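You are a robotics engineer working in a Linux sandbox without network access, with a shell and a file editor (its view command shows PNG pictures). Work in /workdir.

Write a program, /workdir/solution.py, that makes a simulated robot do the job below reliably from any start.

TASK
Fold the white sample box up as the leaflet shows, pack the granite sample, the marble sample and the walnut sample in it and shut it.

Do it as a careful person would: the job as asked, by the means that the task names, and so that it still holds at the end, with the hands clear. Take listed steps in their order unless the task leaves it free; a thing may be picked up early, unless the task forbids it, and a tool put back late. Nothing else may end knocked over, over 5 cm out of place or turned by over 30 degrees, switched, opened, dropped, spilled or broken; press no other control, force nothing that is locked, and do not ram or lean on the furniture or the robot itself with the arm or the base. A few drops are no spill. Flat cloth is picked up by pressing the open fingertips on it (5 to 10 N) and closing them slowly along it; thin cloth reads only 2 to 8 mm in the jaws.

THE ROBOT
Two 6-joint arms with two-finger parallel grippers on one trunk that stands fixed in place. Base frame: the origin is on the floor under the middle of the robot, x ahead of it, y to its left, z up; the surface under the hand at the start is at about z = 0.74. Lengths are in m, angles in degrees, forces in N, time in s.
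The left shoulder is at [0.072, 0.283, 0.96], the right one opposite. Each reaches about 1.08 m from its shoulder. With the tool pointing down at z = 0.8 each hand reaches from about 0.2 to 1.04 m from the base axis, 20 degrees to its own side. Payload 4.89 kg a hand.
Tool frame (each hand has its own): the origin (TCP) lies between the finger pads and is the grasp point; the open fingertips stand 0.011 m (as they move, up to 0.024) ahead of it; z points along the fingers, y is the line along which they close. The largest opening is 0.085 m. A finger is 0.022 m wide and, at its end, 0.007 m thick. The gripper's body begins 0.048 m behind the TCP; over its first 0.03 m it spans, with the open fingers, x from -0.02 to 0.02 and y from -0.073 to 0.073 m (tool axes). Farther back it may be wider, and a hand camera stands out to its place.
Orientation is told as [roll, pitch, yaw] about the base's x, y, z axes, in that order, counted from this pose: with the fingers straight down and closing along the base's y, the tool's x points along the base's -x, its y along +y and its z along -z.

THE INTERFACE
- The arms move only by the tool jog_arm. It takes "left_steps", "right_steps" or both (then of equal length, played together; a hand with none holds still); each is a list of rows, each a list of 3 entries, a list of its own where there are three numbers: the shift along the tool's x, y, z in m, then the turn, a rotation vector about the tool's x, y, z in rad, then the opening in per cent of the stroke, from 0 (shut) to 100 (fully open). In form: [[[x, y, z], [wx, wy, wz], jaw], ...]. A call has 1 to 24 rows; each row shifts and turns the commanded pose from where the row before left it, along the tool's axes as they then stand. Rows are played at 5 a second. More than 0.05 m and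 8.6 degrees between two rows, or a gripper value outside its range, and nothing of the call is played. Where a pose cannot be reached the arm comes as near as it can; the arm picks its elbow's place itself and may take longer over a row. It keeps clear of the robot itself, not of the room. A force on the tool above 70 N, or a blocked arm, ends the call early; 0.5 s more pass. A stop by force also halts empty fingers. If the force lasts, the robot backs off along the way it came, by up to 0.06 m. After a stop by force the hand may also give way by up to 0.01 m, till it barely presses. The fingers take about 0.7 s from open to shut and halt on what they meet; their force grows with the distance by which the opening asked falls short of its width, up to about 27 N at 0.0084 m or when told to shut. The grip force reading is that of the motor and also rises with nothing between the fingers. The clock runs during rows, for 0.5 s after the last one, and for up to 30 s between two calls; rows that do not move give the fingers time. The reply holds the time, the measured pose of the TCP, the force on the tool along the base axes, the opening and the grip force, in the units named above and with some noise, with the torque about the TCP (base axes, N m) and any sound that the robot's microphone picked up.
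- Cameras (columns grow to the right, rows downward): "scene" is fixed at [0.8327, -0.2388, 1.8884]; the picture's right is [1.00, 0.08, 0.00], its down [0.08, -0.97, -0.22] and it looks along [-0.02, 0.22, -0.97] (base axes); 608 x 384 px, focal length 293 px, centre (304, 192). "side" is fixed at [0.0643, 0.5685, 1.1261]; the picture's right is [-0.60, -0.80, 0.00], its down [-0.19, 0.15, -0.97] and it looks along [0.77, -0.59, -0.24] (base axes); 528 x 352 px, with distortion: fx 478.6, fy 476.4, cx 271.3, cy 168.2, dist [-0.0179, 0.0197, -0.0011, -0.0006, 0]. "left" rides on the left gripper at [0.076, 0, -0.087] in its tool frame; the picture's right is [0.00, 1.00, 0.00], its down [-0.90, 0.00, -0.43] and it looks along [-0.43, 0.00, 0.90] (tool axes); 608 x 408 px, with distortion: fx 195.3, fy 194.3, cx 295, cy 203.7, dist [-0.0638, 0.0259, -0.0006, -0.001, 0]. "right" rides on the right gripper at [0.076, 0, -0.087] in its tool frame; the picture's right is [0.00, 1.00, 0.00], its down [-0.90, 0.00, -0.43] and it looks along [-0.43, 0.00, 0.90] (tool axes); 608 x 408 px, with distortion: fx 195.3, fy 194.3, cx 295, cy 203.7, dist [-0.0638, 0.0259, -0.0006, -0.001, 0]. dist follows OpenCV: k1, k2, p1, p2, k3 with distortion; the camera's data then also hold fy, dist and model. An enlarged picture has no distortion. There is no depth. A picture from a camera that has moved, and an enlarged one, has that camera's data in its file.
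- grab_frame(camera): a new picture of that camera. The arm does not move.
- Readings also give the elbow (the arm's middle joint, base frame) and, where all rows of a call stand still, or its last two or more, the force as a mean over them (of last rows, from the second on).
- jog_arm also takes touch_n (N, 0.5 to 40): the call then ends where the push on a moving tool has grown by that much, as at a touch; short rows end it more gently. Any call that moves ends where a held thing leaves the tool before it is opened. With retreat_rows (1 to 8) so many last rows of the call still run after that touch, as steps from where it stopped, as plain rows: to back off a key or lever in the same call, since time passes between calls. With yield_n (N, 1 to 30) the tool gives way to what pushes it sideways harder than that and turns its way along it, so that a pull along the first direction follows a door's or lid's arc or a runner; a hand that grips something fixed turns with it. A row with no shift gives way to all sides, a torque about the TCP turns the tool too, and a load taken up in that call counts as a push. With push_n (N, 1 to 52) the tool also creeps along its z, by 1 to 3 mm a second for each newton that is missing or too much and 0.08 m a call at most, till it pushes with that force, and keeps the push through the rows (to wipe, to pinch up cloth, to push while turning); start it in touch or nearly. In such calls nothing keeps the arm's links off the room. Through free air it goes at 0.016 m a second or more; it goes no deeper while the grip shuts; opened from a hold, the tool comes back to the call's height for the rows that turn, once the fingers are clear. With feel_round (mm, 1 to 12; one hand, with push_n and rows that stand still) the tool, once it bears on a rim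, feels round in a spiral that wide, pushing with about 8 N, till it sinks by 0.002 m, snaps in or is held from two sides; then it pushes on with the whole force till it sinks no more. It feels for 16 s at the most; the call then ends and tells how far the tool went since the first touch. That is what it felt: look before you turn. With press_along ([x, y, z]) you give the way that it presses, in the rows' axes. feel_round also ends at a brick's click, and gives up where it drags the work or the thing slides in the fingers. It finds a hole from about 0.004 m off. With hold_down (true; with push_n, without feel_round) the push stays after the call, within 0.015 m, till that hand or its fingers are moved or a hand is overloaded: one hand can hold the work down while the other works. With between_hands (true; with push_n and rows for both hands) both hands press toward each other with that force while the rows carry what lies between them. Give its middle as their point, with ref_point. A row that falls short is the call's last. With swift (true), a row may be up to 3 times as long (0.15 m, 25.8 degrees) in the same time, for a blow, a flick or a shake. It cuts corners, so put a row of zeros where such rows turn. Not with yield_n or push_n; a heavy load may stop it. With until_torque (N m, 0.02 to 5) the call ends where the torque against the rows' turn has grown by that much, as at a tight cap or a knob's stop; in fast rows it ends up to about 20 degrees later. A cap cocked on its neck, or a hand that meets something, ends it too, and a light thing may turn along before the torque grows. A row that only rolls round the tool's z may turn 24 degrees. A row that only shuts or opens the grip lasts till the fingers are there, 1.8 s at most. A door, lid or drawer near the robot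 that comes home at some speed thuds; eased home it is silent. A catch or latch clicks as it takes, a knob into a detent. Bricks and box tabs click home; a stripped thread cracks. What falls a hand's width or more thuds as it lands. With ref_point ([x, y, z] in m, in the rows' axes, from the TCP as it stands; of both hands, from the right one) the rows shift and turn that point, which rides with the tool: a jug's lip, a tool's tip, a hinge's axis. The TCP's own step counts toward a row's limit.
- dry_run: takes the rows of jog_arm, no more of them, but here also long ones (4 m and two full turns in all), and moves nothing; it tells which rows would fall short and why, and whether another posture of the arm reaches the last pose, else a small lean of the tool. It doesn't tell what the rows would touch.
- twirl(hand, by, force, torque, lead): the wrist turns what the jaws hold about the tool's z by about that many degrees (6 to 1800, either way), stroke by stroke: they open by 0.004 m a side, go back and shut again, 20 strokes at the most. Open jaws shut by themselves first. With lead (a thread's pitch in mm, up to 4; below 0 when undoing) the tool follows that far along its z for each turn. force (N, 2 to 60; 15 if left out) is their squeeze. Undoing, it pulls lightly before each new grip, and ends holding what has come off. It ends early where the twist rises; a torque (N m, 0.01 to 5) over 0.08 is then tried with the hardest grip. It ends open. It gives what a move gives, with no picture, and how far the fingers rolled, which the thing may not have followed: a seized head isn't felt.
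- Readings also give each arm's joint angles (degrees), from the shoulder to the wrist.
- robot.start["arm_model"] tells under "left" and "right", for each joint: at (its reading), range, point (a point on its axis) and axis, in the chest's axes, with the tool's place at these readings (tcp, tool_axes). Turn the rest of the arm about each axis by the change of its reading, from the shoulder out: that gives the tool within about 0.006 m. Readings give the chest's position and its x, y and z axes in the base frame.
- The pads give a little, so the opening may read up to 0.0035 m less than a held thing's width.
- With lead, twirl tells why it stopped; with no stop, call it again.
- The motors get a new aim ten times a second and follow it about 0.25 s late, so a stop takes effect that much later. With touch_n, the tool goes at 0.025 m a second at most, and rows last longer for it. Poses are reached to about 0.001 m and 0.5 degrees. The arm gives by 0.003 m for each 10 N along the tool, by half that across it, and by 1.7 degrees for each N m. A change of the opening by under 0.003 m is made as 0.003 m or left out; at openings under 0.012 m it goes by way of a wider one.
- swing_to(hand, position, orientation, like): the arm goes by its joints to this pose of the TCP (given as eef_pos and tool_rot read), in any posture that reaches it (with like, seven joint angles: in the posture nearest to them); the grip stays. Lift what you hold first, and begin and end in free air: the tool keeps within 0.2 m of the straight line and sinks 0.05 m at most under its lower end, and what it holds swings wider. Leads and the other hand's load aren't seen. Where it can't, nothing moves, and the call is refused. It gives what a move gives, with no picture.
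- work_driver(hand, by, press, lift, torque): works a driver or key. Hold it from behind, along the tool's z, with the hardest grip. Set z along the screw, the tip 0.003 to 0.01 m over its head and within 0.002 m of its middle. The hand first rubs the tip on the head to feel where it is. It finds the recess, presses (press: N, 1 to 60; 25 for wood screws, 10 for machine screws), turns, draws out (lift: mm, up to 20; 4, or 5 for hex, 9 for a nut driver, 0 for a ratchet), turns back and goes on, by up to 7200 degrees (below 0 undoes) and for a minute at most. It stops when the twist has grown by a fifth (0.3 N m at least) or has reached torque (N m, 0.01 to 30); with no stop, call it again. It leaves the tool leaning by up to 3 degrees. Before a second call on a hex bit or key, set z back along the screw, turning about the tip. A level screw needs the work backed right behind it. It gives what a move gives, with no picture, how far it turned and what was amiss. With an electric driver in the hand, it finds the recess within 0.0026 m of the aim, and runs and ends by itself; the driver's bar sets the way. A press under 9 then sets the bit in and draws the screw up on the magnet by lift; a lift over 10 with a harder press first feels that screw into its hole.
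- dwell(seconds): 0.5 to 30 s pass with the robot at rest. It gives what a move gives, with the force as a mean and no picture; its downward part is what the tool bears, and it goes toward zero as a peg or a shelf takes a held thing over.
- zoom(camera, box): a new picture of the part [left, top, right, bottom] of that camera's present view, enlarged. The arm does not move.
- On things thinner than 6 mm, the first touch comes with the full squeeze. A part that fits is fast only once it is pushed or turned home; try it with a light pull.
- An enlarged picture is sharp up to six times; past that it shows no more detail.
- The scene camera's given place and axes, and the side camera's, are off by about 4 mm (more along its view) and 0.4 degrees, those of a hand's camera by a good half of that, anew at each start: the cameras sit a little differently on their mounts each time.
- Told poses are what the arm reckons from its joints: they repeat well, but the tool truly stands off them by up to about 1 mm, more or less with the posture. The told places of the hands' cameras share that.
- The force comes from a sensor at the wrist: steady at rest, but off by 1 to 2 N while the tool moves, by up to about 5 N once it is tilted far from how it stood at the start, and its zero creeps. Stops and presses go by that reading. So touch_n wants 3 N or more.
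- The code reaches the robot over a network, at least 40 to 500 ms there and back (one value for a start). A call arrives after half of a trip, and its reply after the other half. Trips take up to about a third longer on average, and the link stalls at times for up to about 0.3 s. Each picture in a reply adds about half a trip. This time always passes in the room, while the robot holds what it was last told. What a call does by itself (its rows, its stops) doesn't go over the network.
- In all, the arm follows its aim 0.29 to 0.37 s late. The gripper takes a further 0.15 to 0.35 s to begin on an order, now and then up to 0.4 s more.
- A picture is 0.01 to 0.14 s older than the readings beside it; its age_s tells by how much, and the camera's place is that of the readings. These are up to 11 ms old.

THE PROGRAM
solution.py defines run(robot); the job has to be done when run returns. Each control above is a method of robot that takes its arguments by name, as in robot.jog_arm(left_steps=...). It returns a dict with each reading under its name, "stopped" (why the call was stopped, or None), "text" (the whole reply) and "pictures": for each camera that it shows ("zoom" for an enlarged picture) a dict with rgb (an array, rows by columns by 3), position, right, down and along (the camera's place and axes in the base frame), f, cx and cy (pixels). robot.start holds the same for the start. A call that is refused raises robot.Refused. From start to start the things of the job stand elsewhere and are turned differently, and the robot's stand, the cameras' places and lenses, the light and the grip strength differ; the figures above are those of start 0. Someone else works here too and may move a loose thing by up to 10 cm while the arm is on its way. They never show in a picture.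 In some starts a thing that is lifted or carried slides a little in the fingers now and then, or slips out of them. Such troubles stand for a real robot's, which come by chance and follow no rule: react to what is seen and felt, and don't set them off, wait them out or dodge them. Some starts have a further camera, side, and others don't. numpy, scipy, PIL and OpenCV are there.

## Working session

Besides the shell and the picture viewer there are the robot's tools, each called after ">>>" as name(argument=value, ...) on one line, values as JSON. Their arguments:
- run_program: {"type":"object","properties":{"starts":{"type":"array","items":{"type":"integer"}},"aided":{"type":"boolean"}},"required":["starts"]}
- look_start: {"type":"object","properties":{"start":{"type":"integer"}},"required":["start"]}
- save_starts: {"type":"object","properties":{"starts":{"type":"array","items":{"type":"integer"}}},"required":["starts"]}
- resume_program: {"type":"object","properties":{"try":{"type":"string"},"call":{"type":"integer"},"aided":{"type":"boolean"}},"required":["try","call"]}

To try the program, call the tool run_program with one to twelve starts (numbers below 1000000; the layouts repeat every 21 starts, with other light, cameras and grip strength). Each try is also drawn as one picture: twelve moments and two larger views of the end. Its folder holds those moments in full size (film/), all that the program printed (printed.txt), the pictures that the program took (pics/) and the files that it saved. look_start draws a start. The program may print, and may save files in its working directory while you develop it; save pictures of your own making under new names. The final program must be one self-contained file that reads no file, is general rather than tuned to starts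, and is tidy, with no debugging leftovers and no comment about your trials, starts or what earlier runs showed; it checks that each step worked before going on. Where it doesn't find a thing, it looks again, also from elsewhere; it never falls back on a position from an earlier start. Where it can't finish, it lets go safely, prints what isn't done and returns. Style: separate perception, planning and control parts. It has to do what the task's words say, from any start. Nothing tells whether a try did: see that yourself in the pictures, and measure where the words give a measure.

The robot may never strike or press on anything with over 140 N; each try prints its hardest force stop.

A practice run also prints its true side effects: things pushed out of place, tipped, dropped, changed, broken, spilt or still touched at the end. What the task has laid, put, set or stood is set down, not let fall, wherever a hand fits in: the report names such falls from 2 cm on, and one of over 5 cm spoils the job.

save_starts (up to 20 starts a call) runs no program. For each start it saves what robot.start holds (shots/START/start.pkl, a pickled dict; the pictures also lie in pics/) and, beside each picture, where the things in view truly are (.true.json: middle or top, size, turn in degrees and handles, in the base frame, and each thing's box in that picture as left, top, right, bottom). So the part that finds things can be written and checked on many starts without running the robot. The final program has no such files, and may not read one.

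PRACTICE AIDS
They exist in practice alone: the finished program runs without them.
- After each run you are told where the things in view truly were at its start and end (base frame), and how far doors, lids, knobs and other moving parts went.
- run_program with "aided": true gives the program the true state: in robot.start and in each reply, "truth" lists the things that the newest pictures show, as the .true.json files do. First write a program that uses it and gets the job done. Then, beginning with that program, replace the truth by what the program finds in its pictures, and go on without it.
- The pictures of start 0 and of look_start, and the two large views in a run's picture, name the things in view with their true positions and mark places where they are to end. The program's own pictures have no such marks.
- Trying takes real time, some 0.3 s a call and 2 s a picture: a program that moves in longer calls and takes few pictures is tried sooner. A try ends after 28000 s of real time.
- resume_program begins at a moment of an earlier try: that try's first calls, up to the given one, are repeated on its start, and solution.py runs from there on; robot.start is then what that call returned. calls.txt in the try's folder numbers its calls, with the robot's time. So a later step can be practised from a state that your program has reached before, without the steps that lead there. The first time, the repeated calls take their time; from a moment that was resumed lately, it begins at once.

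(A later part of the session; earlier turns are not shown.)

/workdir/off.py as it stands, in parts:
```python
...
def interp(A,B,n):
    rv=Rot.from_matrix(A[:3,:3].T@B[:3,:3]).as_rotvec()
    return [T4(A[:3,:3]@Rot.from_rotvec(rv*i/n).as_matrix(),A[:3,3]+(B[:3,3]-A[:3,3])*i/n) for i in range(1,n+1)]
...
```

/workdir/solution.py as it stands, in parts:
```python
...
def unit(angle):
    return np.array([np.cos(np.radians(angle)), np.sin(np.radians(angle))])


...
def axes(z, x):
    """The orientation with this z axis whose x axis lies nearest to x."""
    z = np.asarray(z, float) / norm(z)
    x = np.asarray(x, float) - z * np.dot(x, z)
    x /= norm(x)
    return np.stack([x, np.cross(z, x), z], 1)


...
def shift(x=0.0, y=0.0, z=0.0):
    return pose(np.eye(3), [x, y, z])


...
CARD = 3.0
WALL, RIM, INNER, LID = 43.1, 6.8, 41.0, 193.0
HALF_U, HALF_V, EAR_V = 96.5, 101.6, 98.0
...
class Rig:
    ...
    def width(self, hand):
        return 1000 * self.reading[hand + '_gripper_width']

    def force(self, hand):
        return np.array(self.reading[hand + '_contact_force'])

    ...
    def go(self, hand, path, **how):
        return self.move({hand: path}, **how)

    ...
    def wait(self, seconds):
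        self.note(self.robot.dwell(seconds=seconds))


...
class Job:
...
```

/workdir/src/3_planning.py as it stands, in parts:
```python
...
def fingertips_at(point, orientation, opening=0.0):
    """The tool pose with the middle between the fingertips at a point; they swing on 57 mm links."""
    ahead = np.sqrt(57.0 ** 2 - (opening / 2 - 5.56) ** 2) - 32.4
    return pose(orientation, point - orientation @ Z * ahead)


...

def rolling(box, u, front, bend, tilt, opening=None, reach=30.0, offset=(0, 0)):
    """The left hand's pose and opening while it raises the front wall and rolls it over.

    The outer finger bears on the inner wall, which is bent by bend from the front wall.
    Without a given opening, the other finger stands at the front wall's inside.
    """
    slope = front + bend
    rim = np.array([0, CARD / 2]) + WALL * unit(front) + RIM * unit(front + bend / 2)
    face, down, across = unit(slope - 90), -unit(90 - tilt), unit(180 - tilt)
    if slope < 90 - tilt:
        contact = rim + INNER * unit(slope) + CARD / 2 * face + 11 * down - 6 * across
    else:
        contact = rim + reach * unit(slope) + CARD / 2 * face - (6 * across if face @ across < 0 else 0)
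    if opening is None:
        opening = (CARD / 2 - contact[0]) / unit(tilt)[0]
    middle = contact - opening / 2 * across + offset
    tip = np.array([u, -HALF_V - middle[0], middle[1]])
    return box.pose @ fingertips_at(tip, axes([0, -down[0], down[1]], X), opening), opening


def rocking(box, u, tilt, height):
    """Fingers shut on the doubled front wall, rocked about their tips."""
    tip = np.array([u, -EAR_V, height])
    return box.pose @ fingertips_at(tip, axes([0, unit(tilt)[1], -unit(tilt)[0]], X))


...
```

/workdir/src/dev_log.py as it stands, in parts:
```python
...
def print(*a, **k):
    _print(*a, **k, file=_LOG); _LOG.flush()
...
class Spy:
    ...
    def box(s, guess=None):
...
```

```bash
cd /workdir; python3 - <<'E'
import re
s=open('src/3_planning.py').read()
a=s.index('def rolling'); b=s.index('def rocking')
s=s[:a]+'''def rolling(box, u, front, bend, tilt, opening=None, reach=13.0, offset=(0, 0)):
    """The left hand's pose and opening while it raises the front wall and rolls it over.

    One finger bears on the inner wall, which is bent by bend from the front wall, a reach beyond
    the rim: the shorter the reach, the surer the rim's crease gives first. Without a given
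    opening, the other finger stands behind the front wall.
    """
    slope = front + bend
    rim = np.array([0, CARD / 2]) + WALL * unit(front) + RIM * unit(front + np.clip(bend - 12, bend / 2, 92))
    face, down, across = unit(slope - 90), -unit(90 - tilt), unit(180 - tilt)
    if slope < 90 - tilt:
        contact = rim + INNER * unit(slope) + CARD / 2 * face + 11 * down - 6 * across
    else:
        contact = rim + reach * unit(slope) + CARD / 2 * face - (6 * across if face @ across < 0 else 0)
    if opening is None:
        opening = (CARD / 2 - contact[0]) / unit(tilt)[0]
    middle = contact - opening / 2 * across + offset
    tip = np.array([u, -HALF_V - middle[0], middle[1]])
    return box.pose @ fingertips_at(tip, axes([0, -down[0], down[1]], X), opening), opening


'''+s[b:]
open('src/3_planning.py','w').write(s)
E
cat > src/dev_e.py <<'E'
def run(robot):
    spy = Spy(robot); job = Job(spy); rig = job.rig
    def st(tag):
        spy.grab_frame(camera='scene'); T = spy.T
        print(tag, [T[k]['now'] for k in ('front', 'rim', 'inner', 'ear_fr')], 'w=%.1f/%.0f' % (rig.width('left'), rig.reading['left_grip_force']), rig.force('left'), rig.clicks)
    st('start'); box = spy.box(); print(box.place); u = 40
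    rig.opening['right'] = 0; rig.aim['right'] = shift(z=-8) @ rig.aim['right']
    rig.go('left', [rolling(box, u, 68, 12, 48, 20, 22), rolling(box, u, 72, 12, 47, 45, 15)] + [rolling(box, u, front, 12, 45, 45) for front in (76, 80, 85, 90)]); st('up')
    for bend in (40, 60, 80, 100):
        rig.go('left', [rolling(box, u, 90, b, np.interp(b, [45, 100], [45, 26]), 45) for b in np.linspace(bend - 20, bend, 4)] + [rolling(box, u, 90, bend, np.interp(bend, [45, 100], [45, 26]), 45)] * 2); st(f'bend {bend}')
    for bend in range(106, 156, 8):
        rig.go('left', [rolling(box, u, 90, bend, np.interp(bend, [100, 135], [26, 12]), reach=np.interp(bend, [100, 125, 150], [13, 30, 36]))] * 3); st(f'bend {bend}')
    for height in (14, 10, 18):
        for tilt, lift in ((12, 1), (6, 1), (-4, 0), (-12, -2), (0, -2)):
            rig.go('left', [(rocking(box, u, tilt, height + lift), 0)] * 2); st(f'rock {height} {tilt}')
        if rig.clicks: break
E
cat src/[1-5]_*.py src/dev_log.py src/dev_e.py > solution.py
```

```text
(no output)
```

>>> resume_program(try="035_start2", call=80, aided=true)

```text
start 2: the program ran to its end; ended at 281 s after 59 calls; force stops 0; side effects: sample box is still touched; sample box front is still touched; sample box inner is still touched; picture: runs/039_start2/film.png
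truly, at the start (base frame, m): white sample box middle [0.814, -0.198, 0.741], turned -171.0 degrees; granite sample middle [0.692, 0.131, 0.75], turned 146.0 degrees; white sample box inside top [0.815, -0.2, 0.743], turned -171.0 degrees; marble sample middle [0.974, 0.199, 0.75], turned -53.0 degrees; walnut sample middle [0.985, 0.042, 0.75], turned 130.0 degrees; white sample box right side middle [0.698, -0.216, 0.741], turned to 0.0 degrees (shut 90.0, open 0.0); white sample box right back ear middle [0.717, -0.338, 0.741], turned to 0.0 degrees (shut 90.0, open 0.0); white sample box right front ear middle [0.678, -0.093, 0.741], turned to 0.0 degrees (shut 90.0, open 0.0); white sample box right lid wing middle [0.745, -0.456, 0.741], turned to 0.0 degrees (shut 90.0, open 0.0); white sample box back wall middle [0.834, -0.32, 0.741], turned to -0.0 degrees (shut 90.0, open 0.0); white sample box front wall middle [0.795, -0.076, 0.741], turned to -0.0 degrees (shut 90.0, open 0.0); white sample box inner wall middle [0.788, -0.028, 0.741], turned to 0.0 degrees (shut 90.0, open 0.0); white sample box wall top middle [0.792, -0.052, 0.741], turned to 0.0 degrees (shut 90.0, open 0.0)
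truly, at the end (base frame, m): white sample box middle [0.667, -0.253, 0.741], turned -179.0 degrees; granite sample middle [0.692, 0.131, 0.75], turned 146.0 degrees; white sample box inside top [0.667, -0.255, 0.743], turned -179.0 degrees; marble sample middle [0.974, 0.199, 0.75], turned -53.0 degrees; walnut sample middle [0.985, 0.042, 0.75], turned 130.0 degrees; white sample box right front ear middle [0.595, -0.156, 0.765], turned to 91.6 degrees (shut 90.0, open 0.0); white sample box wall top middle [0.666, -0.143, 0.784], turned to 87.1 degrees (shut 90.0, open 0.0); white sample box inner wall middle [0.666, -0.167, 0.789], turned to 7.7 degrees (shut 90.0, open 0.0); white sample box front wall middle [0.666, -0.146, 0.762], turned to 73.8 degrees (shut 90.0, open 0.0); white sample box back wall middle [0.668, -0.376, 0.741], turned to 0.0 degrees (shut 90.0, open 0.0); white sample box left side middle [0.765, -0.252, 0.763], turned to 86.6 degrees (shut 90.0, open 0.0); white sample box left front ear middle [0.737, -0.153, 0.765], turned to 87.6 degrees (shut 90.0, open 0.0); white sample box right side middle [0.569, -0.254, 0.763], turned to 85.5 degrees (shut 90.0, open 0.0); white sample box left back ear middle [0.77, -0.374, 0.763], turned to -9.0 degrees (shut 90.0, open 0.0); white sample box right back ear middle [0.57, -0.377, 0.763], turned to -1.0 degrees (shut 90.0, open 0.0); white sample box lid middle [0.67, -0.494, 0.741], turned to -0.0 degrees (shut 90.0, open 0.0)
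truly, parts that move: white sample box right side turns from 90 (shut) to 0 (open) degrees: 0 at the start, -0.3 to 138.8 on the way, 85.5 at the end; white sample box right back ear turns from 90 (shut) to 0 (open) degrees: 0 at the start, -9.3 to 0 on the way, -1 at the end; white sample box right front ear turns from 90 (shut) to 0 (open) degrees: 0 at the start, -9.3 to 145.6 on the way, 91.6 at the end; white sample box right lid wing turns from 90 (shut) to 0 (open) degrees: 0 at the start, 0 to 0 on the way, 0 at the end; white sample box back wall turns from 90 (shut) to 0 (open) degrees: -0 at the start, -1.1 to -0 on the way, 0 at the end; white sample box front wall turns from 90 (shut) to 0 (open) degrees: -0 at the start, -0 to 91.9 on the way, 73.8 at the end; white sample box inner wall turns from 90 (shut) to 0 (open) degrees: 0 at the start, 0 to 12.7 on the way, 7.7 at the end; white sample box wall top turns from 90 (shut) to 0 (open) degrees: 0 at the start, 0 to 87.1 on the way, 87.1 at the end
```

```bash
cd /workdir; cat runs/$(ls runs | tail -1)/log.txt | cut -c1-200
```

```text
start [64.4, 7.0, 6.0, 84.6] w=0.0/15 [ 0.3 -1.2  0.7] 0
[ 667.  -252.   180.4]
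up [88.0, 5.3, 4.0, 89.2] w=45.6/0 [ 2.5 -0.2  1.2] 0
bend 40 [91.4, 9.0, 5.7, 98.0] w=47.1/0 [1.5 1.6 5.4] 0
bend 60 [91.9, 10.8, 8.1, 102.4] w=49.5/2 [1.9 0.9 4.6] 0
bend 80 [91.8, 9.5, 7.1, 101.6] w=51.3/1 [2.4 1.1 4.1] 0
bend 100 [91.5, 13.0, 10.3, 98.3] w=51.6/3 [1.  0.5 9.2] 0
bend 106 [91.7, 20.5, 11.9, 99.7] w=36.3/3 [ 1.  -1.6 10.4] 0
bend 114 [91.6, 29.4, 12.5, 99.6] w=40.8/4 [ 1.4 -1.2  9.9] 0
bend 122 [91.6, 38.5, 12.5, 99.5] w=45.3/4 [-0.4 -0.6  9.1] 0
bend 130 [89.2, 52.5, 9.6, 95.7] w=51.9/3 [ 3.4 -2.9  7.1] 0
bend 138 [89.6, 56.7, 9.7, 97.1] w=58.5/2 [ 4.  -1.3  5.4] 0
bend 146 [89.8, 58.1, 9.8, 97.8] w=64.5/2 [ 4.3 -1.3  5.7] 0
bend 154 [89.8, 58.5, 9.9, 97.8] w=69.3/2 [ 2.8 -1.4  6.2] 0
rock 14 12 [78.8, 65.6, 9.7, 87.3] w=62.4/3 [ 2.9 -2.6  6.3] 0
rock 14 6 [81.4, 69.1, 9.8, 91.6] w=59.7/2 [ 2.6 -1.6  6.1] 0
rock 14 -4 [87.1, 72.3, 11.8, 99.7] w=58.5/2 [ 1.5 -2.1  6.6] 0
rock 14 -12 [91.0, 77.8, 12.7, 104.6] w=56.4/1 [ 0.6 -0.6  6.4] 0
rock 14 0 [82.4, 80.6, 7.8, 92.5] w=57.6/1 [ 1.3 -0.9  4.9] 0
rock 10 12 [74.0, 80.0, 7.3, 86.9] w=60.9/1 [ 0.3 -1.1  5. ] 0
rock 10 6 [78.8, 79.0, 7.0, 92.3] w=60.3/1 [ 2.3 -1.1  5.3] 0
rock 10 -4 [87.4, 79.4, 8.3, 103.3] w=60.9/1 [ 1.2 -0.8  5.6] 0
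rock 10 -12 [90.9, 81.4, 10.5, 106.9] w=60.9/1 [0.4 1.2 5.8] 0
rock 10 0 [84.0, 82.0, 7.6, 95.7] w=63.9/2 [ 1.1 -1.1  4.8] 0
rock 18 12 [67.1, 82.8, 6.2, 86.5] w=45.9/2 [ 1.3 -1.5  5.1] 0
rock 18 6 [69.7, 83.3, 6.2, 86.8] w=44.4/2 [-0.8 -0.5  4.9] 0
rock 18 -4 [76.8, 83.9, 7.8, 96.4] w=44.1/1 [ 0.7 -0.5  4.7] 0
rock 18 -12 [82.6, 85.8, 9.5, 103.8] w=44.7/2 [ 0.  -0.8  6.2] 0
rock 18 0 [73.8, 87.1, 7.7, 91.6] w=45.3/1 [ 0.8 -0.6  5.2] 0
```

```bash
cd /workdir; cut -c1-100 runs/039_start2/trace.txt | head -24; ls runs/039_start2/film runs/039_start2/pics | head -60; cat mont.py
```

```text
2 234.9 [] l* p=[ 626.3 -116.2  799.7] F=[ 2.5 -0.2  1.2] w=45.6/0 r  p=[ 676.8 -296.7  768.5] F=[-4
4 236.9 [] l* p=[ 626.3 -125.   798.9] F=[1.5 1.6 5.4] w=47.1/0 r  p=[ 676.9 -296.7  768.5] F=[-4.5 
6 239.5 [] l* p=[ 626.3 -134.6  801.2] F=[1.9 0.9 4.6] w=49.5/2 r  p=[ 676.9 -296.8  768.5] F=[-4.5 
8 241.4 [] l* p=[ 626.5 -138.3  798.5] F=[2.4 1.1 4.1] w=51.3/1 r  p=[ 677.  -296.8  768.5] F=[-4.4 
10 244.0 [] l* p=[ 626.6 -140.7  799. ] F=[1.  0.5 9.2] w=51.6/3 r  p=[ 677.  -296.8  768.5] F=[-3.7
12 245.3 [] l* p=[ 626.6 -152.6  802.6] F=[ 1.  -1.6 10.4] w=36.3/3 r  p=[ 677.1 -296.8  768.5] F=[-
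14 247.4 [] l* p=[ 626.7 -156.4  798.3] F=[ 1.4 -1.2  9.9] w=40.8/4 r  p=[ 677.  -296.9  768.5] F=[-
16 248.7 [] l* p=[ 626.8 -159.4  793. ] F=[-0.4 -0.6  9.1] w=45.3/4 r  p=[ 677.1 -296.9  768.5] F=[-
18 250.4 [] l* p=[ 626.8 -161.2  791.6] F=[0.8 0.5 5.6] w=45.6/3 r  p=[ 676.9 -296.9  769. ] F=[-2.3
19 251.4 [] l  p=[ 626.9 -161.   792. ] F=[1.8 0.2 5.1] w=45.3/3 r* p=[ 677.3 -297.1  768.4] F=[-6.8
20 252.9 [] l* p=[ 627.2 -162.   787.8] F=[ 0.  -1.7  6.1] w=49.2/2 r  p=[ 678.  -298.   768.7] F=[-
21 254.0 [] l  p=[ 627.2 -162.1  788.1] F=[ 1.7 -2.5  6.7] w=48.3/2 r* p=[ 677.9 -297.8  768.3] F=[-
22 254.9 [] l* p=[ 626.8 -160.4  785.3] F=[ 3.4 -2.9  7.1] w=51.9/3 r  p=[ 677.9 -297.8  768.3] F=[-
24 256.8 [] l* p=[ 626.8 -159.5  780.4] F=[ 4.  -1.3  5.4] w=58.5/2 r  p=[ 677.9 -297.8  768.3] F=[-
26 258.8 [] l* p=[ 626.7 -158.5  776.3] F=[ 4.3 -1.3  5.7] w=64.5/2 r  p=[ 677.9 -297.8  768.3] F=[-
28 260.8 [] l* p=[ 626.5 -156.7  773.9] F=[ 2.8 -1.4  6.2] w=69.3/2 r  p=[ 677.9 -297.8  768.3] F=[-
30 262.6 [] l* p=[ 626.2 -149.2  779.5] F=[ 2.9 -2.6  6.3] w=62.4/3 r  p=[ 677.9 -297.8  768.3] F=[-
32 263.8 [] l* p=[ 626.3 -151.6  780.4] F=[ 2.6 -1.6  6.1] w=59.7/2 r  p=[ 677.9 -297.7  768.3] F=[-
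34 265.1 [] l* p=[ 626.4 -156.   779.4] F=[ 1.5 -2.1  6.6] w=58.5/2 r  p=[ 677.9 -297.7  768.3] F=[-
36 266.3 [] l* p=[ 626.4 -159.7  776.4] F=[ 0.6 -0.6  6.4] w=56.4/1 r  p=[ 677.8 -297.8  768.3] F=[-
38 267.7 [] l* p=[ 626.  -154.5  776.2] F=[ 1.3 -0.9  4.9] w=57.6/1 r  p=[ 677.9 -297.7  768.3] F=[-
40 269.1 [] l* p=[ 625.9 -149.   774.3] F=[ 0.3 -1.1  5. ] w=60.9/1 r  p=[ 677.9 -297.7  768.3] F=[-
42 270.2 [] l* p=[ 625.7 -151.2  775.7] F=[ 2.3 -1.1  5.3] w=60.3/1 r  p=[ 677.9 -297.7  768.3] F=[-
44 271.7 [] l* p=[ 625.9 -155.9  774.7] F=[ 1.2 -0.8  5.6] w=60.9/1 r  p=[ 677.9 -297.7  768.3] F=[-
runs/039_start2/film:
00_0s.png
01_44s.png
02_88s.png
03_119s.png
04_179s.png
05_235s.png
06_247s.png
07_263s.png
08_270s.png
09_274s.png
10_279s.png
11_281s.png

runs/039_start2/pics:
108_scene.json
108_scene.png
110_scene.json
110_scene.png
112_scene.json
112_scene.png
114_scene.json
114_scene.png
116_scene.json
116_scene.png
118_scene.json
118_scene.png
120_scene.json
120_scene.png
122_scene.json
122_scene.png
124_scene.json
124_scene.png
130_scene.json
130_scene.png
132_scene.json
132_scene.png
134_scene.json
134_scene.png
136_scene.json
136_scene.png
138_scene.json
138_scene.png
140_scene.json
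140_scene.png
142_scene.json
142_scene.png
144_scene.json
144_scene.png
146_scene.json
146_scene.png
148_scene.json
148_scene.png
150_scene.json
150_scene.png
152_scene.json
152_scene.png
154_scene.json
154_scene.png
156_scene.json
import sys,glob
from PIL import Image,ImageDraw
fs=[]
cols=int(sys.argv[1]); sc=float(sys.argv[2])
for a in sys.argv[3:]: fs+=sorted(glob.glob(a))
ims=[Image.open(f).convert('RGB') for f in fs]
w=int(max(i.size[0] for i in ims)*sc); h=int(max(i.size[1] for i in ims)*sc)
M=Image.new('RGB',(w*cols,h*((len(ims)+cols-1)//cols)))
for k,(f,i) in enumerate(zip(fs,ims)):
    i=i.resize((int(i.size[0]*sc),int(i.size[1]*sc)),Image.LANCZOS); ImageDraw.Draw(i).text((3,3),f.split('/')[-1][:-4],fill=(255,255,0))
    M.paste(i,(w*(k%cols),h*(k//cols)))
M.save('/workdir/pics/m.png'); print(len(ims),M.size)
```

```bash
cd /workdir; python3 mont.py 2 1.1 'runs/039_start2/film/0[5-8]*'
```

```text
4 (1408, 880)
```

View /workdir/pics/m.png

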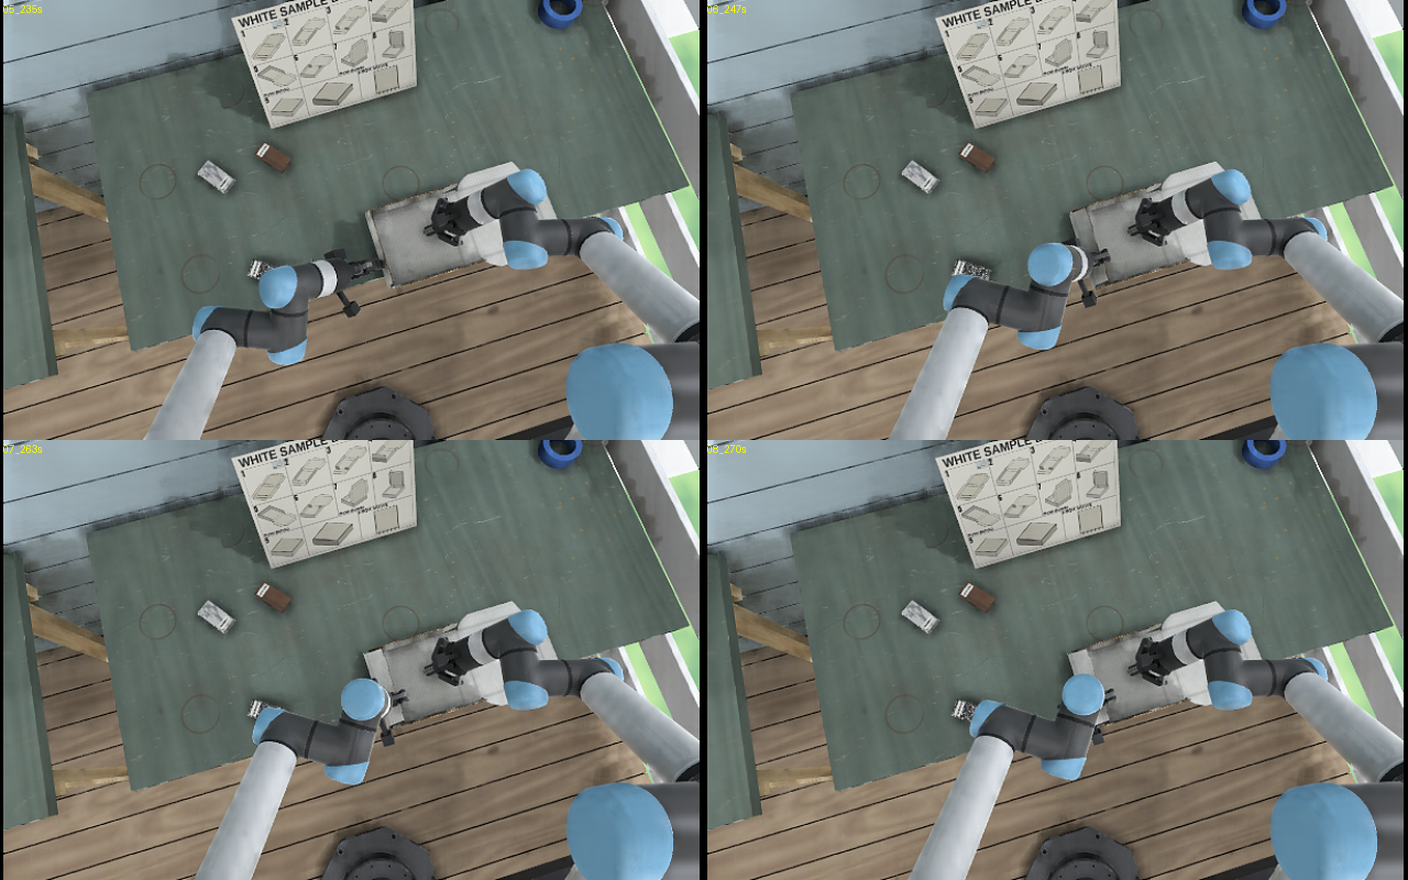

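```bash
cd /workdir; python3 - <<'E'
s=open('src/3_planning.py').read()
s=s.replace("opening=None, reach=13.0, offset","opening=None, reach=30.0, offset")
s=s.replace("contact = rim + reach * unit(slope) + CARD / 2 * face - (6 * across if face @ across < 0 else 0)","contact = rim + reach * unit(slope) + face * (CARD / 2 + 6 * max(0, -face @ across))")
open('src/3_planning.py','w').write(s)
E
cat > src/dev_e.py <<'E'
def run(robot):
    spy = Spy(robot); job = Job(spy); rig = job.rig
    def st(tag):
        spy.grab_frame(camera='scene'); T = spy.T
        print(tag, [T[k]['now'] for k in ('front', 'rim', 'inner', 'ear_fr')], 'w=%.1f/%.0f' % (rig.width('left'), rig.reading['left_grip_force']), rig.force('left'), rig.clicks)
    st('start'); box = spy.box(); print(box.place); u = 40
    rig.opening['right'] = 0; rig.aim['right'] = shift(z=-8) @ rig.aim['right']
    rig.go('left', [rolling(box, u, front, 12, 50, 0, np.interp(front, [65, 90], [30, 12])) for front in (70, 75, 80, 85, 90)]); st('up')
    pre = lambda b, reach=12: rolling(box, u, 90, b, min(50, 90 - b + 8), 0, reach)
    for bend in (40, 60, 80, 100):
        rig.go('left', [pre(b) for b in np.linspace(bend - 20, bend, 4)] + [pre(bend)] * 2); st(f'pre {bend}')
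    rig.wait(4); st('held')
    rig.go('left', [pre(b, r) for b, r in ((90, 14), (80, 18), (70, 22), (60, 26))]); st('back')
    rig.go('left', [rolling(box, u, 90, 60, 42, o) for o in (0, 15, 30, 45, 45)]); st('open')
    for bend in (75, 90):
        rig.go('left', [rolling(box, u, 90, b, np.interp(b, [45, 90], [45, 28]), 45) for b in (bend - 8, bend, bend)]); st(f'bend {bend}')
    for bend in range(98, 156, 8):
        rig.go('left', [rolling(box, u, 90, bend, np.interp(bend, [90, 135], [28, 12]), reach=np.interp(bend, [110, 150], [30, 36]))] * 3); st(f'bend {bend}')
    for height in (14, 10, 18):
        for tilt, lift in ((12, 1), (6, 1), (-4, 0), (-12, -2), (0, -2)):
            rig.go('left', [(rocking(box, u, tilt, height + lift), 0)] * 2); st(f'rock {height} {tilt}')
        if rig.clicks: break
E
cat src/[1-5]_*.py src/dev_log.py src/dev_e.py > solution.py
```

```text
(no output)
```

>>> resume_program(try="035_start2", call=80, aided=true)

```text
start 2: the program ran to its end; ended at 292 s after 71 calls; force stops 0; side effects: sample box is still touched; sample box front is still touched; sample box inner is still touched; picture: runs/040_start2/film.png
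truly, at the start (base frame, m): white sample box middle [0.814, -0.198, 0.741], turned -171.0 degrees; granite sample middle [0.692, 0.131, 0.75], turned 146.0 degrees; white sample box inside top [0.815, -0.2, 0.743], turned -171.0 degrees; marble sample middle [0.974, 0.199, 0.75], turned -53.0 degrees; walnut sample middle [0.985, 0.042, 0.75], turned 130.0 degrees; white sample box right side middle [0.698, -0.216, 0.741], turned to 0.0 degrees (shut 90.0, open 0.0); white sample box right back ear middle [0.717, -0.338, 0.741], turned to 0.0 degrees (shut 90.0, open 0.0); white sample box right front ear middle [0.678, -0.093, 0.741], turned to 0.0 degrees (shut 90.0, open 0.0); white sample box right lid wing middle [0.745, -0.456, 0.741], turned to 0.0 degrees (shut 90.0, open 0.0); white sample box back wall middle [0.834, -0.32, 0.741], turned to -0.0 degrees (shut 90.0, open 0.0); white sample box front wall middle [0.795, -0.076, 0.741], turned to -0.0 degrees (shut 90.0, open 0.0); white sample box inner wall middle [0.788, -0.028, 0.741], turned to 0.0 degrees (shut 90.0, open 0.0); white sample box wall top middle [0.792, -0.052, 0.741], turned to 0.0 degrees (shut 90.0, open 0.0)
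truly, at the end (base frame, m): white sample box middle [0.667, -0.253, 0.741], turned -179.0 degrees; granite sample middle [0.692, 0.131, 0.75], turned 146.0 degrees; white sample box inside top [0.667, -0.254, 0.743], turned -179.0 degrees; marble sample middle [0.974, 0.199, 0.75], turned -53.0 degrees; walnut sample middle [0.985, 0.042, 0.75], turned 130.0 degrees; white sample box right front ear middle [0.596, -0.157, 0.765], turned to 93.4 degrees (shut 90.0, open 0.0); white sample box inner wall middle [0.667, -0.163, 0.786], turned to 34.8 degrees (shut 90.0, open 0.0); white sample box wall top middle [0.666, -0.139, 0.784], turned to 73.8 degrees (shut 90.0, open 0.0); white sample box front wall middle [0.666, -0.144, 0.762], turned to 70.2 degrees (shut 90.0, open 0.0); white sample box back wall middle [0.669, -0.376, 0.741], turned to 0.0 degrees (shut 90.0, open 0.0); white sample box left side middle [0.765, -0.252, 0.763], turned to 86.5 degrees (shut 90.0, open 0.0); white sample box left front ear middle [0.737, -0.152, 0.765], turned to 87.1 degrees (shut 90.0, open 0.0); white sample box right side middle [0.569, -0.253, 0.763], turned to 86.3 degrees (shut 90.0, open 0.0); white sample box left back ear middle [0.77, -0.374, 0.763], turned to -9.0 degrees (shut 90.0, open 0.0); white sample box right back ear middle [0.57, -0.376, 0.763], turned to -0.9 degrees (shut 90.0, open 0.0); white sample box lid middle [0.67, -0.494, 0.741], turned to -0.0 degrees (shut 90.0, open 0.0)
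truly, parts that move: white sample box right side turns from 90 (shut) to 0 (open) degrees: 0 at the start, 0 to 90.6 on the way, 86.3 at the end; white sample box right back ear turns from 90 (shut) to 0 (open) degrees: 0 at the start, -1 to 0 on the way, -0.9 at the end; white sample box right front ear turns from 90 (shut) to 0 (open) degrees: 0 at the start, 0 to 146.4 on the way, 93.4 at the end; white sample box right lid wing turns from 90 (shut) to 0 (open) degrees: 0 at the start, 0 to 0 on the way, 0 at the end; white sample box back wall turns from 90 (shut) to 0 (open) degrees: -0 at the start, -0 to -0 on the way, 0 at the end; white sample box front wall turns from 90 (shut) to 0 (open) degrees: -0 at the start, -0 to 100.3 on the way, 70.2 at the end; white sample box inner wall turns from 90 (shut) to 0 (open) degrees: 0 at the start, 0 to 43.4 on the way, 34.8 at the end; white sample box wall top turns from 90 (shut) to 0 (open) degrees: 0 at the start, 0 to 77.6 on the way, 73.8 at the end
```

```bash
cd /workdir; cat runs/$(ls runs | tail -1)/log.txt | cut -c1-200
```

```text
start [64.4, 7.0, 6.0, 84.6] w=0.0/15 [ 0.3 -1.2  0.7] 0
[ 667.  -252.   180.4]
up [88.2, 5.9, 4.7, 89.2] w=0.0/14 [ 1.7 -0.5  2.2] 0
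pre 40 [93.0, 13.8, 9.4, 112.3] w=0.0/15 [1.9 3.3 4.7] 0
pre 60 [96.4, 21.3, 10.4, 140.9] w=0.0/14 [2.2 2.9 7.1] 0
pre 80 [100.0, 33.3, 10.5, 146.1] w=0.0/15 [1.8 0.6 9.2] 0
pre 100 [100.2, 55.5, 9.7, 138.1] w=0.0/14 [ 1.6 -0.9  9.7] 0
held [99.8, 56.5, 8.7, 134.2] w=0.0/14 [ 1.3 -1.1 10. ] 0
back [95.5, 41.5, 4.5, 110.1] w=0.0/10 [ 0.3 -1.7  1.5] 0
open [94.8, 43.0, 5.0, 108.7] w=45.3/1 [ 1.2 -2.1  2.9] 0
bend 75 [95.4, 51.9, 8.4, 114.9] w=45.6/2 [ 2.7 -1.5  5.5] 0
bend 90 [95.6, 55.8, 13.8, 119.6] w=46.8/4 [-0.3  1.5 13.3] 0
bend 98 [95.3, 57.2, 16.1, 121.2] w=45.3/5 [-1.6  2.4 18.2] 0
bend 106 [94.9, 57.2, 21.2, 122.5] w=44.4/6 [-3.9  1.2 22.9] 0
bend 114 [94.3, 57.1, 25.6, 123.4] w=39.6/7 [-2.1  0.9 28.4] 0
bend 122 [93.6, 55.9, 31.8, 123.8] w=39.6/9 [-5.2 -1.4 31.5] 0
bend 130 [93.2, 55.4, 34.4, 123.9] w=42.3/12 [-4.9 -6.3 34.9] 0
bend 138 [92.8, 53.1, 38.7, 123.5] w=42.0/16 [-4.3 -6.9 42.3] 0
bend 146 [92.6, 52.6, 40.7, 123.6] w=45.6/17 [ -3.8 -13.   42.1] 0
bend 154 [92.1, 53.1, 41.7, 123.5] w=76.5/14 [  1.  -13.6  21.6] 0
rock 14 12 [58.1, 74.3, 43.4, 87.3] w=56.7/6 [ 0.2 -2.4  6.9] 0
rock 14 6 [61.5, 74.4, 43.1, 91.0] w=56.4/4 [ 1.8 -1.7  5.9] 0
rock 14 -4 [68.3, 74.4, 41.5, 98.4] w=56.7/4 [ 0.8 -0.4  5.1] 0
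rock 14 -12 [73.9, 74.3, 39.8, 103.9] w=57.6/4 [1.5 0.6 7.4] 0
rock 14 0 [65.9, 75.2, 39.6, 93.5] w=56.7/3 [-0.5 -1.4  5.2] 0
rock 10 12 [58.5, 75.5, 39.3, 86.5] w=56.7/3 [ 0.2 -2.7  5.4] 0
rock 10 6 [62.1, 75.6, 38.9, 90.6] w=56.7/3 [-0.3 -1.4  4. ] 0
rock 10 -4 [69.8, 75.1, 38.1, 99.2] w=57.3/2 [ 0.6 -1.2  4.7] 0
rock 10 -12 [76.0, 74.7, 38.0, 106.1] w=58.5/2 [ 0.7 -1.   4.5] 0
rock 10 0 [65.6, 77.6, 37.9, 92.8] w=57.9/2 [ 0.4 -1.5  5.7] 0
rock 18 12 [64.1, 74.8, 35.3, 89.1] w=48.9/4 [ 0.1 -0.8  7.4] 0
rock 18 6 [65.6, 74.6, 35.3, 90.9] w=49.2/4 [ 2.5 -0.2  5.6] 0
rock 18 -4 [72.7, 73.6, 34.9, 98.5] w=48.9/4 [1.7 0.2 5.7] 0
rock 18 -12 [77.8, 73.1, 34.9, 104.6] w=49.5/3 [ 1.4 -0.4  5.6] 0
rock 18 0 [70.2, 73.8, 34.8, 93.4] w=49.5/3 [ 2.1 -1.3  4. ] 0
```

```bash
cd /workdir; cat > src/dev_e.py <<'E'
def run(robot):
    spy = Spy(robot); job = Job(spy); rig = job.rig
    def st(tag):
        spy.grab_frame(camera='scene'); T = spy.T
        print(tag, [T[k]['now'] for k in ('front', 'rim', 'inner', 'ear_fr')], 'w=%.1f/%.0f' % (rig.width('left'), rig.reading['left_grip_force']), 'asked %.0f' % rig.opening['left'], rig.force('left'), rig.clicks)
    st('start'); box = spy.box(); print(box.place); u = 40
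    rig.opening['right'] = 0; rig.aim['right'] = shift(z=-8) @ rig.aim['right']
    rig.go('left', [rolling(box, u, 68, 12, 48, 20), rolling(box, u, 72, 12, 47, 45)] + [rolling(box, u, front, 12, 45, 45, 34) for front in (76, 80, 85, 90)]); st('up')
    def path(b):
        return rolling(box, u, np.interp(b, [12, 50, 100, 120], [90, 87, 87, 90]), b, np.interp(b, [45, 100, 135], [45, 26, 12]), 45 if b < 50 else None, np.interp(b, [40, 95, 112, 150], [34, 22, 22, 36]))
    last = 12
    for bend in (30, 50, 65, 80, 95, 105, 115, 125, 135, 145, 155):
        rig.go('left', [path(b) for b in np.linspace(last, bend, 3)[1:]] + [path(bend)]); st(f'bend {bend}'); last = bend
    for height in (14, 10, 18):
        for tilt, lift in ((12, 1), (6, 1), (-4, 0), (-12, -2), (0, -2)):
            rig.go('left', [(rocking(box, u, tilt, height + lift), 0)] * 2); st(f'rock {height} {tilt}')
        if rig.clicks: break
E
cat src/[1-5]_*.py src/dev_log.py src/dev_e.py > solution.py
```

```text
(no output)
```

>>> resume_program(try="035_start2", call=80, aided=true)

```text
start 2: the program ran to its end; ended at 277 s after 59 calls; force stops 0; side effects: sample box is still touched; sample box front is still touched; sample box inner is still touched; picture: runs/041_start2/film.png
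truly, at the start (base frame, m): white sample box middle [0.814, -0.198, 0.741], turned -171.0 degrees; granite sample middle [0.692, 0.131, 0.75], turned 146.0 degrees; white sample box inside top [0.815, -0.2, 0.743], turned -171.0 degrees; marble sample middle [0.974, 0.199, 0.75], turned -53.0 degrees; walnut sample middle [0.985, 0.042, 0.75], turned 130.0 degrees; white sample box right side middle [0.698, -0.216, 0.741], turned to 0.0 degrees (shut 90.0, open 0.0); white sample box right back ear middle [0.717, -0.338, 0.741], turned to 0.0 degrees (shut 90.0, open 0.0); white sample box right front ear middle [0.678, -0.093, 0.741], turned to 0.0 degrees (shut 90.0, open 0.0); white sample box right lid wing middle [0.745, -0.456, 0.741], turned to 0.0 degrees (shut 90.0, open 0.0); white sample box back wall middle [0.834, -0.32, 0.741], turned to -0.0 degrees (shut 90.0, open 0.0); white sample box front wall middle [0.795, -0.076, 0.741], turned to -0.0 degrees (shut 90.0, open 0.0); white sample box inner wall middle [0.788, -0.028, 0.741], turned to 0.0 degrees (shut 90.0, open 0.0); white sample box wall top middle [0.792, -0.052, 0.741], turned to 0.0 degrees (shut 90.0, open 0.0)
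truly, at the end (base frame, m): white sample box middle [0.668, -0.253, 0.741], turned -180.0 degrees; granite sample middle [0.692, 0.131, 0.75], turned 146.0 degrees; white sample box inside top [0.668, -0.254, 0.743], turned -180.0 degrees; marble sample middle [0.974, 0.199, 0.75], turned -53.0 degrees; walnut sample middle [0.985, 0.042, 0.75], turned 130.0 degrees; white sample box right front ear middle [0.598, -0.155, 0.764], turned to 89.6 degrees (shut 90.0, open 0.0); white sample box wall top middle [0.668, -0.154, 0.785], turned to 74.0 degrees (shut 90.0, open 0.0); white sample box inner wall middle [0.668, -0.157, 0.765], turned to 106.3 degrees (shut 90.0, open 0.0); white sample box front wall middle [0.668, -0.151, 0.763], turned to 89.8 degrees (shut 90.0, open 0.0); white sample box back wall middle [0.669, -0.376, 0.741], turned to 0.0 degrees (shut 90.0, open 0.0); white sample box left side middle [0.765, -0.252, 0.763], turned to 88.4 degrees (shut 90.0, open 0.0); white sample box left front ear middle [0.738, -0.154, 0.764], turned to 89.6 degrees (shut 90.0, open 0.0); white sample box right side middle [0.571, -0.253, 0.763], turned to 88.4 degrees (shut 90.0, open 0.0); white sample box left back ear middle [0.77, -0.374, 0.763], turned to -9.0 degrees (shut 90.0, open 0.0); white sample box right back ear middle [0.572, -0.376, 0.763], turned to -1.0 degrees (shut 90.0, open 0.0); white sample box lid middle [0.67, -0.494, 0.741], turned to -0.0 degrees (shut 90.0, open 0.0)
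truly, parts that move: white sample box right side turns from 90 (shut) to 0 (open) degrees: 0 at the start, 0 to 91.8 on the way, 88.4 at the end; white sample box right back ear turns from 90 (shut) to 0 (open) degrees: 0 at the start, -1 to 0 on the way, -1 at the end; white sample box right front ear turns from 90 (shut) to 0 (open) degrees: 0 at the start, 0 to 98.2 on the way, 89.6 at the end; white sample box right lid wing turns from 90 (shut) to 0 (open) degrees: 0 at the start, 0 to 0 on the way, 0 at the end; white sample box back wall turns from 90 (shut) to 0 (open) degrees: -0 at the start, -0 to -0 on the way, 0 at the end; white sample box front wall turns from 90 (shut) to 0 (open) degrees: -0 at the start, -0 to 91.2 on the way, 89.8 at the end; white sample box inner wall turns from 90 (shut) to 0 (open) degrees: 0 at the start, 0 to 110.2 on the way, 106.3 at the end; white sample box wall top turns from 90 (shut) to 0 (open) degrees: 0 at the start, 0 to 97 on the way, 74 at the end
```

```bash
cd /workdir; cat runs/$(ls runs | tail -1)/log.txt | cut -c1-200
```

```text
start [64.4, 7.0, 6.0, 84.6] w=0.0/15 asked 0 [ 0.3 -1.2  0.7] 0
[ 667.  -252.   180.4]
up [89.7, 6.3, 5.4, 89.5] w=45.3/0 asked 45 [ 1.5 -1.1  1.3] 0
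bend 30 [90.7, 12.2, 10.2, 91.4] w=45.6/0 asked 45 [-0.2  0.6  2.2] 0
bend 50 [91.2, 26.0, 13.3, 95.7] w=35.1/1 asked 35 [ 2.6 -0.9  4.5] 0
bend 65 [91.2, 40.6, 12.1, 95.6] w=36.3/1 asked 37 [ 1.5 -1.9  4.6] 0
bend 80 [91.0, 53.6, 12.0, 98.1] w=36.9/2 asked 35 [ 1.1 -2.9  5.8] 0
bend 95 [88.8, 68.7, 12.9, 97.2] w=33.3/3 asked 32 [ 1.2 -3.5  7.4] 0
bend 105 [89.0, 78.0, 12.9, 97.3] w=32.4/4 asked 31 [ 2.8 -3.1  8.2] 0
bend 115 [89.9, 86.6, 12.8, 98.1] w=31.5/3 asked 31 [ 2.1 -3.6  7.6] 0
bend 125 [90.9, 96.6, 13.8, 97.1] w=31.2/1 asked 32 [-0.3 -1.1  9.5] 0
bend 135 [90.8, 96.4, 23.9, 95.6] w=31.5/2 asked 32 [ 1.2 -0.5  9.3] 0
bend 145 [87.9, 96.9, 41.2, 89.5] w=31.5/3 asked 30 [ 1.5 -4.4  2.7] 0
bend 155 [88.3, 97.0, 54.6, 89.5] w=25.5/2 asked 25 [ 2.8 -4.6  1.9] 0
rock 14 12 [88.5, 96.2, 61.9, 89.5] w=20.1/20 asked 0 [  2.9 -12.5  -0.2] 0
rock 14 6 [88.5, 96.0, 62.3, 89.5] w=19.5/20 asked 0 [  1.1 -10.9   0.4] 0
rock 14 -4 [89.5, 92.3, 66.1, 89.8] w=20.4/20 asked 0 [-1.2 -4.5  6.1] 0
rock 14 -12 [90.6, 88.6, 70.0, 90.2] w=23.1/20 asked 0 [-4.2  0.2 14.1] 0
rock 14 0 [88.4, 86.4, 76.5, 89.5] w=17.7/20 asked 0 [ 1.  -6.5  9. ] 0
rock 10 12 [88.4, 85.5, 77.9, 89.5] w=17.1/20 asked 0 [ 0.2 -7.6  9.3] 0
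rock 10 6 [88.4, 85.4, 78.2, 89.5] w=17.1/20 asked 0 [ 1.7 -6.1  9.1] 0
rock 10 -4 [90.6, 79.3, 84.4, 91.4] w=18.0/20 asked 0 [-1.9 -2.2 14. ] 0
rock 10 -12 [90.7, 78.8, 85.1, 92.2] w=22.5/20 asked 0 [-4.6  3.8 15.9] 0
rock 10 0 [88.9, 74.3, 96.1, 89.5] w=14.4/20 asked 0 [-2.  -1.  12.6] 0
rock 18 12 [89.0, 69.4, 101.9, 89.5] w=14.4/20 asked 0 [ 3.9 -7.8 -7.1] 0
rock 18 6 [89.4, 70.2, 105.3, 89.6] w=11.7/20 asked 0 [ 3.9 -4.1 -6.5] 0
rock 18 -4 [90.6, 69.9, 110.1, 90.0] w=10.5/19 asked 0 [ 2.9  1.9 -3.6] 0
rock 18 -12 [90.6, 73.9, 106.4, 90.0] w=14.1/20 asked 0 [-1.9  8.3 -0.2] 0
rock 18 0 [89.8, 74.0, 106.3, 89.6] w=9.3/20 asked 0 [ 1.9 -2.4  0.5] 0
```

```bash
cd /workdir; grep -n "" runs/041_start2/calls.txt | sed -n '78,140p' | tr '\n' ';' | cut -c1-1500; echo; cut -c1-90 runs/041_start2/trace.txt | sed -n 10,18p;  cat > src/dev_e.py <<'E'
def run(robot):
    spy = Spy(robot); job = Job(spy); rig = job.rig
    def st(tag):
        spy.grab_frame(camera='scene'); T = spy.T
        print(tag, [T[k]['now'] for k in ('front', 'rim', 'inner', 'ear_fr')], 'w=%.1f/%.0f' % (rig.width('left'), rig.reading['left_grip_force']), rig.force('left'), rig.clicks)
    st('start'); box = spy.box(); print(box.place); u = 40
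    rig.opening['right'] = 0; rig.aim['right'] = shift(z=-8) @ rig.aim['right']
    def rock(*strokes):
        for tilt, height in strokes:
            rig.go('left', [(rocking(box, u, tilt, height), 0)] * 2); st(f'rock {tilt} {height}')
    rock((8, 13), (0, 12))
    for _ in range(12):
        if rig.width('left') > 11: rock((-14, 10), (2, 14))
        else: rock((10, 15), (-12, 8), (0, 9))
        if rig.clicks: break
E
cat src/[1-5]_*.py src/dev_log.py src/dev_e.py > solution.py
```

```text
78:78 226.6 s jog_arm;79:79 229.4 s jog_arm;80:80 232.9 s jog_arm;81:81 233.0 s grab_frame;82:82 234.9 s jog_arm;83:83 235.0 s grab_frame;84:84 236.3 s jog_arm;85:85 236.4 s grab_frame;86:86 237.7 s jog_arm;87:87 237.7 s grab_frame;88:88 239.9 s jog_arm;89:89 239.9 s grab_frame;90:90 241.2 s jog_arm;91:91 241.3 s grab_frame;92:92 242.6 s jog_arm;93:93 242.7 s grab_frame;94:94 244.0 s jog_arm;95:95 244.1 s grab_frame;96:96 245.3 s jog_arm;97:97 245.5 s grab_frame;98:98 246.8 s jog_arm;99:99 246.8 s grab_frame;100:100 248.2 s jog_arm;101:101 248.2 s grab_frame;102:102 250.8 s jog_arm;103:103 251.8 s jog_arm;104:104 252.7 s jog_arm;105:105 252.7 s grab_frame;106:106 255.4 s jog_arm;107:107 256.5 s jog_arm;108:108 257.3 s jog_arm;109:109 257.4 s grab_frame;110:110 259.1 s jog_arm;111:111 259.2 s grab_frame;112:112 260.3 s jog_arm;113:113 260.3 s grab_frame;114:114 261.6 s jog_arm;115:115 261.7 s grab_frame;116:116 262.8 s jog_arm;117:117 262.9 s grab_frame;118:118 264.2 s jog_arm;119:119 264.2 s grab_frame;120:120 265.5 s jog_arm;121:121 265.6 s grab_frame;122:122 266.7 s jog_arm;123:123 266.8 s grab_frame;124:124 268.1 s jog_arm;125:125 268.1 s grab_frame;126:126 269.2 s jog_arm;127:127 269.3 s grab_frame;128:128 270.6 s jog_arm;129:129 270.7 s grab_frame;130:130 272.0 s jog_arm;131:131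 272.2 s grab_frame;132:132 273.3 s jog_arm;133:133 273.4 s grab_frame;134:134 274.7 s jog_arm;135:135 274.8 s grab_frame;136:136 275.9 s jog_arm;137:137 276.0 s grab_frame;138:138 277.3 s jog_arm

20 248.2 [] l* p=[ 627.6 -160.5  789.5] F=[ 1.2 -0.5  9.3] w=31.5/2 r  p=[ 677.  -296.8  7
22 250.8 [] l* p=[ 626.5 -160.1  778.9] F=[ 0.2 -1.7  1.5] w=31.5/4 r  p=[ 677.  -296.8  7
23 251.8 [] l  p=[ 626.3 -160.   779.1] F=[ 2.4 -2.6 -0.2] w=31.5/3 r* p=[ 677.  -297.   7
24 252.7 [] l* p=[ 626.3 -159.9  779. ] F=[ 1.5 -4.4  2.7] w=31.5/3 r  p=[ 677.1 -297.   7
26 255.4 [] l* p=[ 626.6 -157.5  775. ] F=[-0.5 -2.5  1. ] w=26.4/3 r  p=[ 677.2 -297.1  7
27 256.5 [] l  p=[ 626.8 -157.5  775. ] F=[ 1.7 -3.   1.3] w=26.4/4 r* p=[ 677.4 -297.4  7
28 257.3 [] l* p=[ 626.4 -157.1  774.7] F=[ 2.8 -4.6  1.9] w=25.5/2 r  p=[ 677.4 -297.4  7
30 259.1 [] l* p=[ 625.9 -152.9  779.2] F=[  2.9 -12.5  -0.2] w=20.1/20 r  p=[ 677.7 -296.
32 260.3 [] l* p=[ 626.2 -154.9  780.8] F=[  1.1 -10.9   0.4] w=19.5/20 r  p=[ 677.8 -296.
```

>>> resume_program(try="041_start2", call=109, aided=true)

```text
start 2: the program ran to its end; ended at 270 s after 19 calls; force stops 0; side effects: sample box is still touched; sample box front is still touched; sample box inner is still touched; picture: runs/042_start2/film.png
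truly, at the start (base frame, m): white sample box middle [0.814, -0.198, 0.741], turned -171.0 degrees; granite sample middle [0.692, 0.131, 0.75], turned 146.0 degrees; white sample box inside top [0.815, -0.2, 0.743], turned -171.0 degrees; marble sample middle [0.974, 0.199, 0.75], turned -53.0 degrees; walnut sample middle [0.985, 0.042, 0.75], turned 130.0 degrees; white sample box right side middle [0.698, -0.216, 0.741], turned to 0.0 degrees (shut 90.0, open 0.0); white sample box right back ear middle [0.717, -0.338, 0.741], turned to 0.0 degrees (shut 90.0, open 0.0); white sample box right front ear middle [0.678, -0.093, 0.741], turned to 0.0 degrees (shut 90.0, open 0.0); white sample box right lid wing middle [0.745, -0.456, 0.741], turned to 0.0 degrees (shut 90.0, open 0.0); white sample box back wall middle [0.834, -0.32, 0.741], turned to -0.0 degrees (shut 90.0, open 0.0); white sample box front wall middle [0.795, -0.076, 0.741], turned to -0.0 degrees (shut 90.0, open 0.0); white sample box inner wall middle [0.788, -0.028, 0.741], turned to 0.0 degrees (shut 90.0, open 0.0); white sample box wall top middle [0.792, -0.052, 0.741], turned to 0.0 degrees (shut 90.0, open 0.0)
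truly, at the end (base frame, m): white sample box middle [0.668, -0.251, 0.741], turned -180.0 degrees; granite sample middle [0.692, 0.131, 0.75], turned 146.0 degrees; white sample box inside top [0.668, -0.253, 0.743], turned -180.0 degrees; marble sample middle [0.974, 0.199, 0.75], turned -53.0 degrees; walnut sample middle [0.985, 0.042, 0.75], turned 130.0 degrees; white sample box right front ear middle [0.598, -0.153, 0.764], turned to 89.6 degrees (shut 90.0, open 0.0); white sample box wall top middle [0.668, -0.153, 0.785], turned to 79.8 degrees (shut 90.0, open 0.0); white sample box inner wall middle [0.668, -0.156, 0.765], turned to 100.7 degrees (shut 90.0, open 0.0); white sample box front wall middle [0.668, -0.15, 0.763], turned to 89.8 degrees (shut 90.0, open 0.0); white sample box back wall middle [0.668, -0.375, 0.741], turned to 0.0 degrees (shut 90.0, open 0.0); white sample box left side middle [0.765, -0.251, 0.763], turned to 88.7 degrees (shut 90.0, open 0.0); white sample box left front ear middle [0.738, -0.153, 0.764], turned to 89.6 degrees (shut 90.0, open 0.0); white sample box right side middle [0.571, -0.251, 0.763], turned to 88.7 degrees (shut 90.0, open 0.0); white sample box left back ear middle [0.769, -0.374, 0.763], turned to -9.0 degrees (shut 90.0, open 0.0); white sample box right back ear middle [0.571, -0.374, 0.763], turned to -1.0 degrees (shut 90.0, open 0.0); white sample box lid middle [0.668, -0.493, 0.742], turned to -0.0 degrees (shut 90.0, open 0.0)
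truly, parts that move: white sample box right side turns from 90 (shut) to 0 (open) degrees: 0 at the start, 0 to 91.8 on the way, 88.7 at the end; white sample box right back ear turns from 90 (shut) to 0 (open) degrees: 0 at the start, -1 to 0 on the way, -1 at the end; white sample box right front ear turns from 90 (shut) to 0 (open) degrees: 0 at the start, 0 to 98.2 on the way, 89.6 at the end; white sample box right lid wing turns from 90 (shut) to 0 (open) degrees: 0 at the start, 0 to 0 on the way, 0 at the end; white sample box back wall turns from 90 (shut) to 0 (open) degrees: -0 at the start, -0 to -0 on the way, 0 at the end; white sample box front wall turns from 90 (shut) to 0 (open) degrees: -0 at the start, -0 to 91.2 on the way, 89.8 at the end; white sample box inner wall turns from 90 (shut) to 0 (open) degrees: 0 at the start, 0 to 109.9 on the way, 100.7 at the end; white sample box wall top turns from 90 (shut) to 0 (open) degrees: 0 at the start, 0 to 97.1 on the way, 79.8 at the end
```

```bash
cd /workdir; cat runs/$(ls runs | tail -1)/log.txt | cut -c1-200
```

```text
start [88.3, 97.1, 54.6, 89.5] w=25.5/2 [ 1.7 -4.1  2.7] 0
[ 667.  -252.   180.3]
rock 8 13 [88.5, 96.4, 61.6, 89.5] w=20.7/20 [  2.9 -14.1   1. ] 0
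rock 0 12 [88.5, 96.1, 62.1, 89.5] w=20.4/19 [ 1.3 -7.2  6.7] 0
rock -14 10 [90.6, 88.8, 69.7, 90.2] w=25.5/20 [-4.9  2.9 16. ] 0
rock 2 14 [88.4, 81.2, 84.7, 89.4] w=16.8/20 [-0.2 -6.2  6. ] 0
rock -14 10 [90.7, 75.7, 90.3, 92.1] w=22.8/20 [-4.1  5.8 13.4] 0
rock 2 14 [89.9, 70.2, 109.8, 89.9] w=9.6/20 [ 2.4 -0.4  3.3] 0
rock 10 15 [89.7, 70.1, 108.4, 89.6] w=13.2/19 [ 5.6 -7.3  0.6] 0
   NOTE 16 268.6 heard: click, click
rock -12 8 [90.6, 79.8, 100.7, 90.0] w=14.7/20 [-0.9 12.  11.8] 2
rock 0 9 [89.8, 79.8, 100.7, 89.6] w=9.3/20 [ 2.7 -0.5  5.8] 2
```

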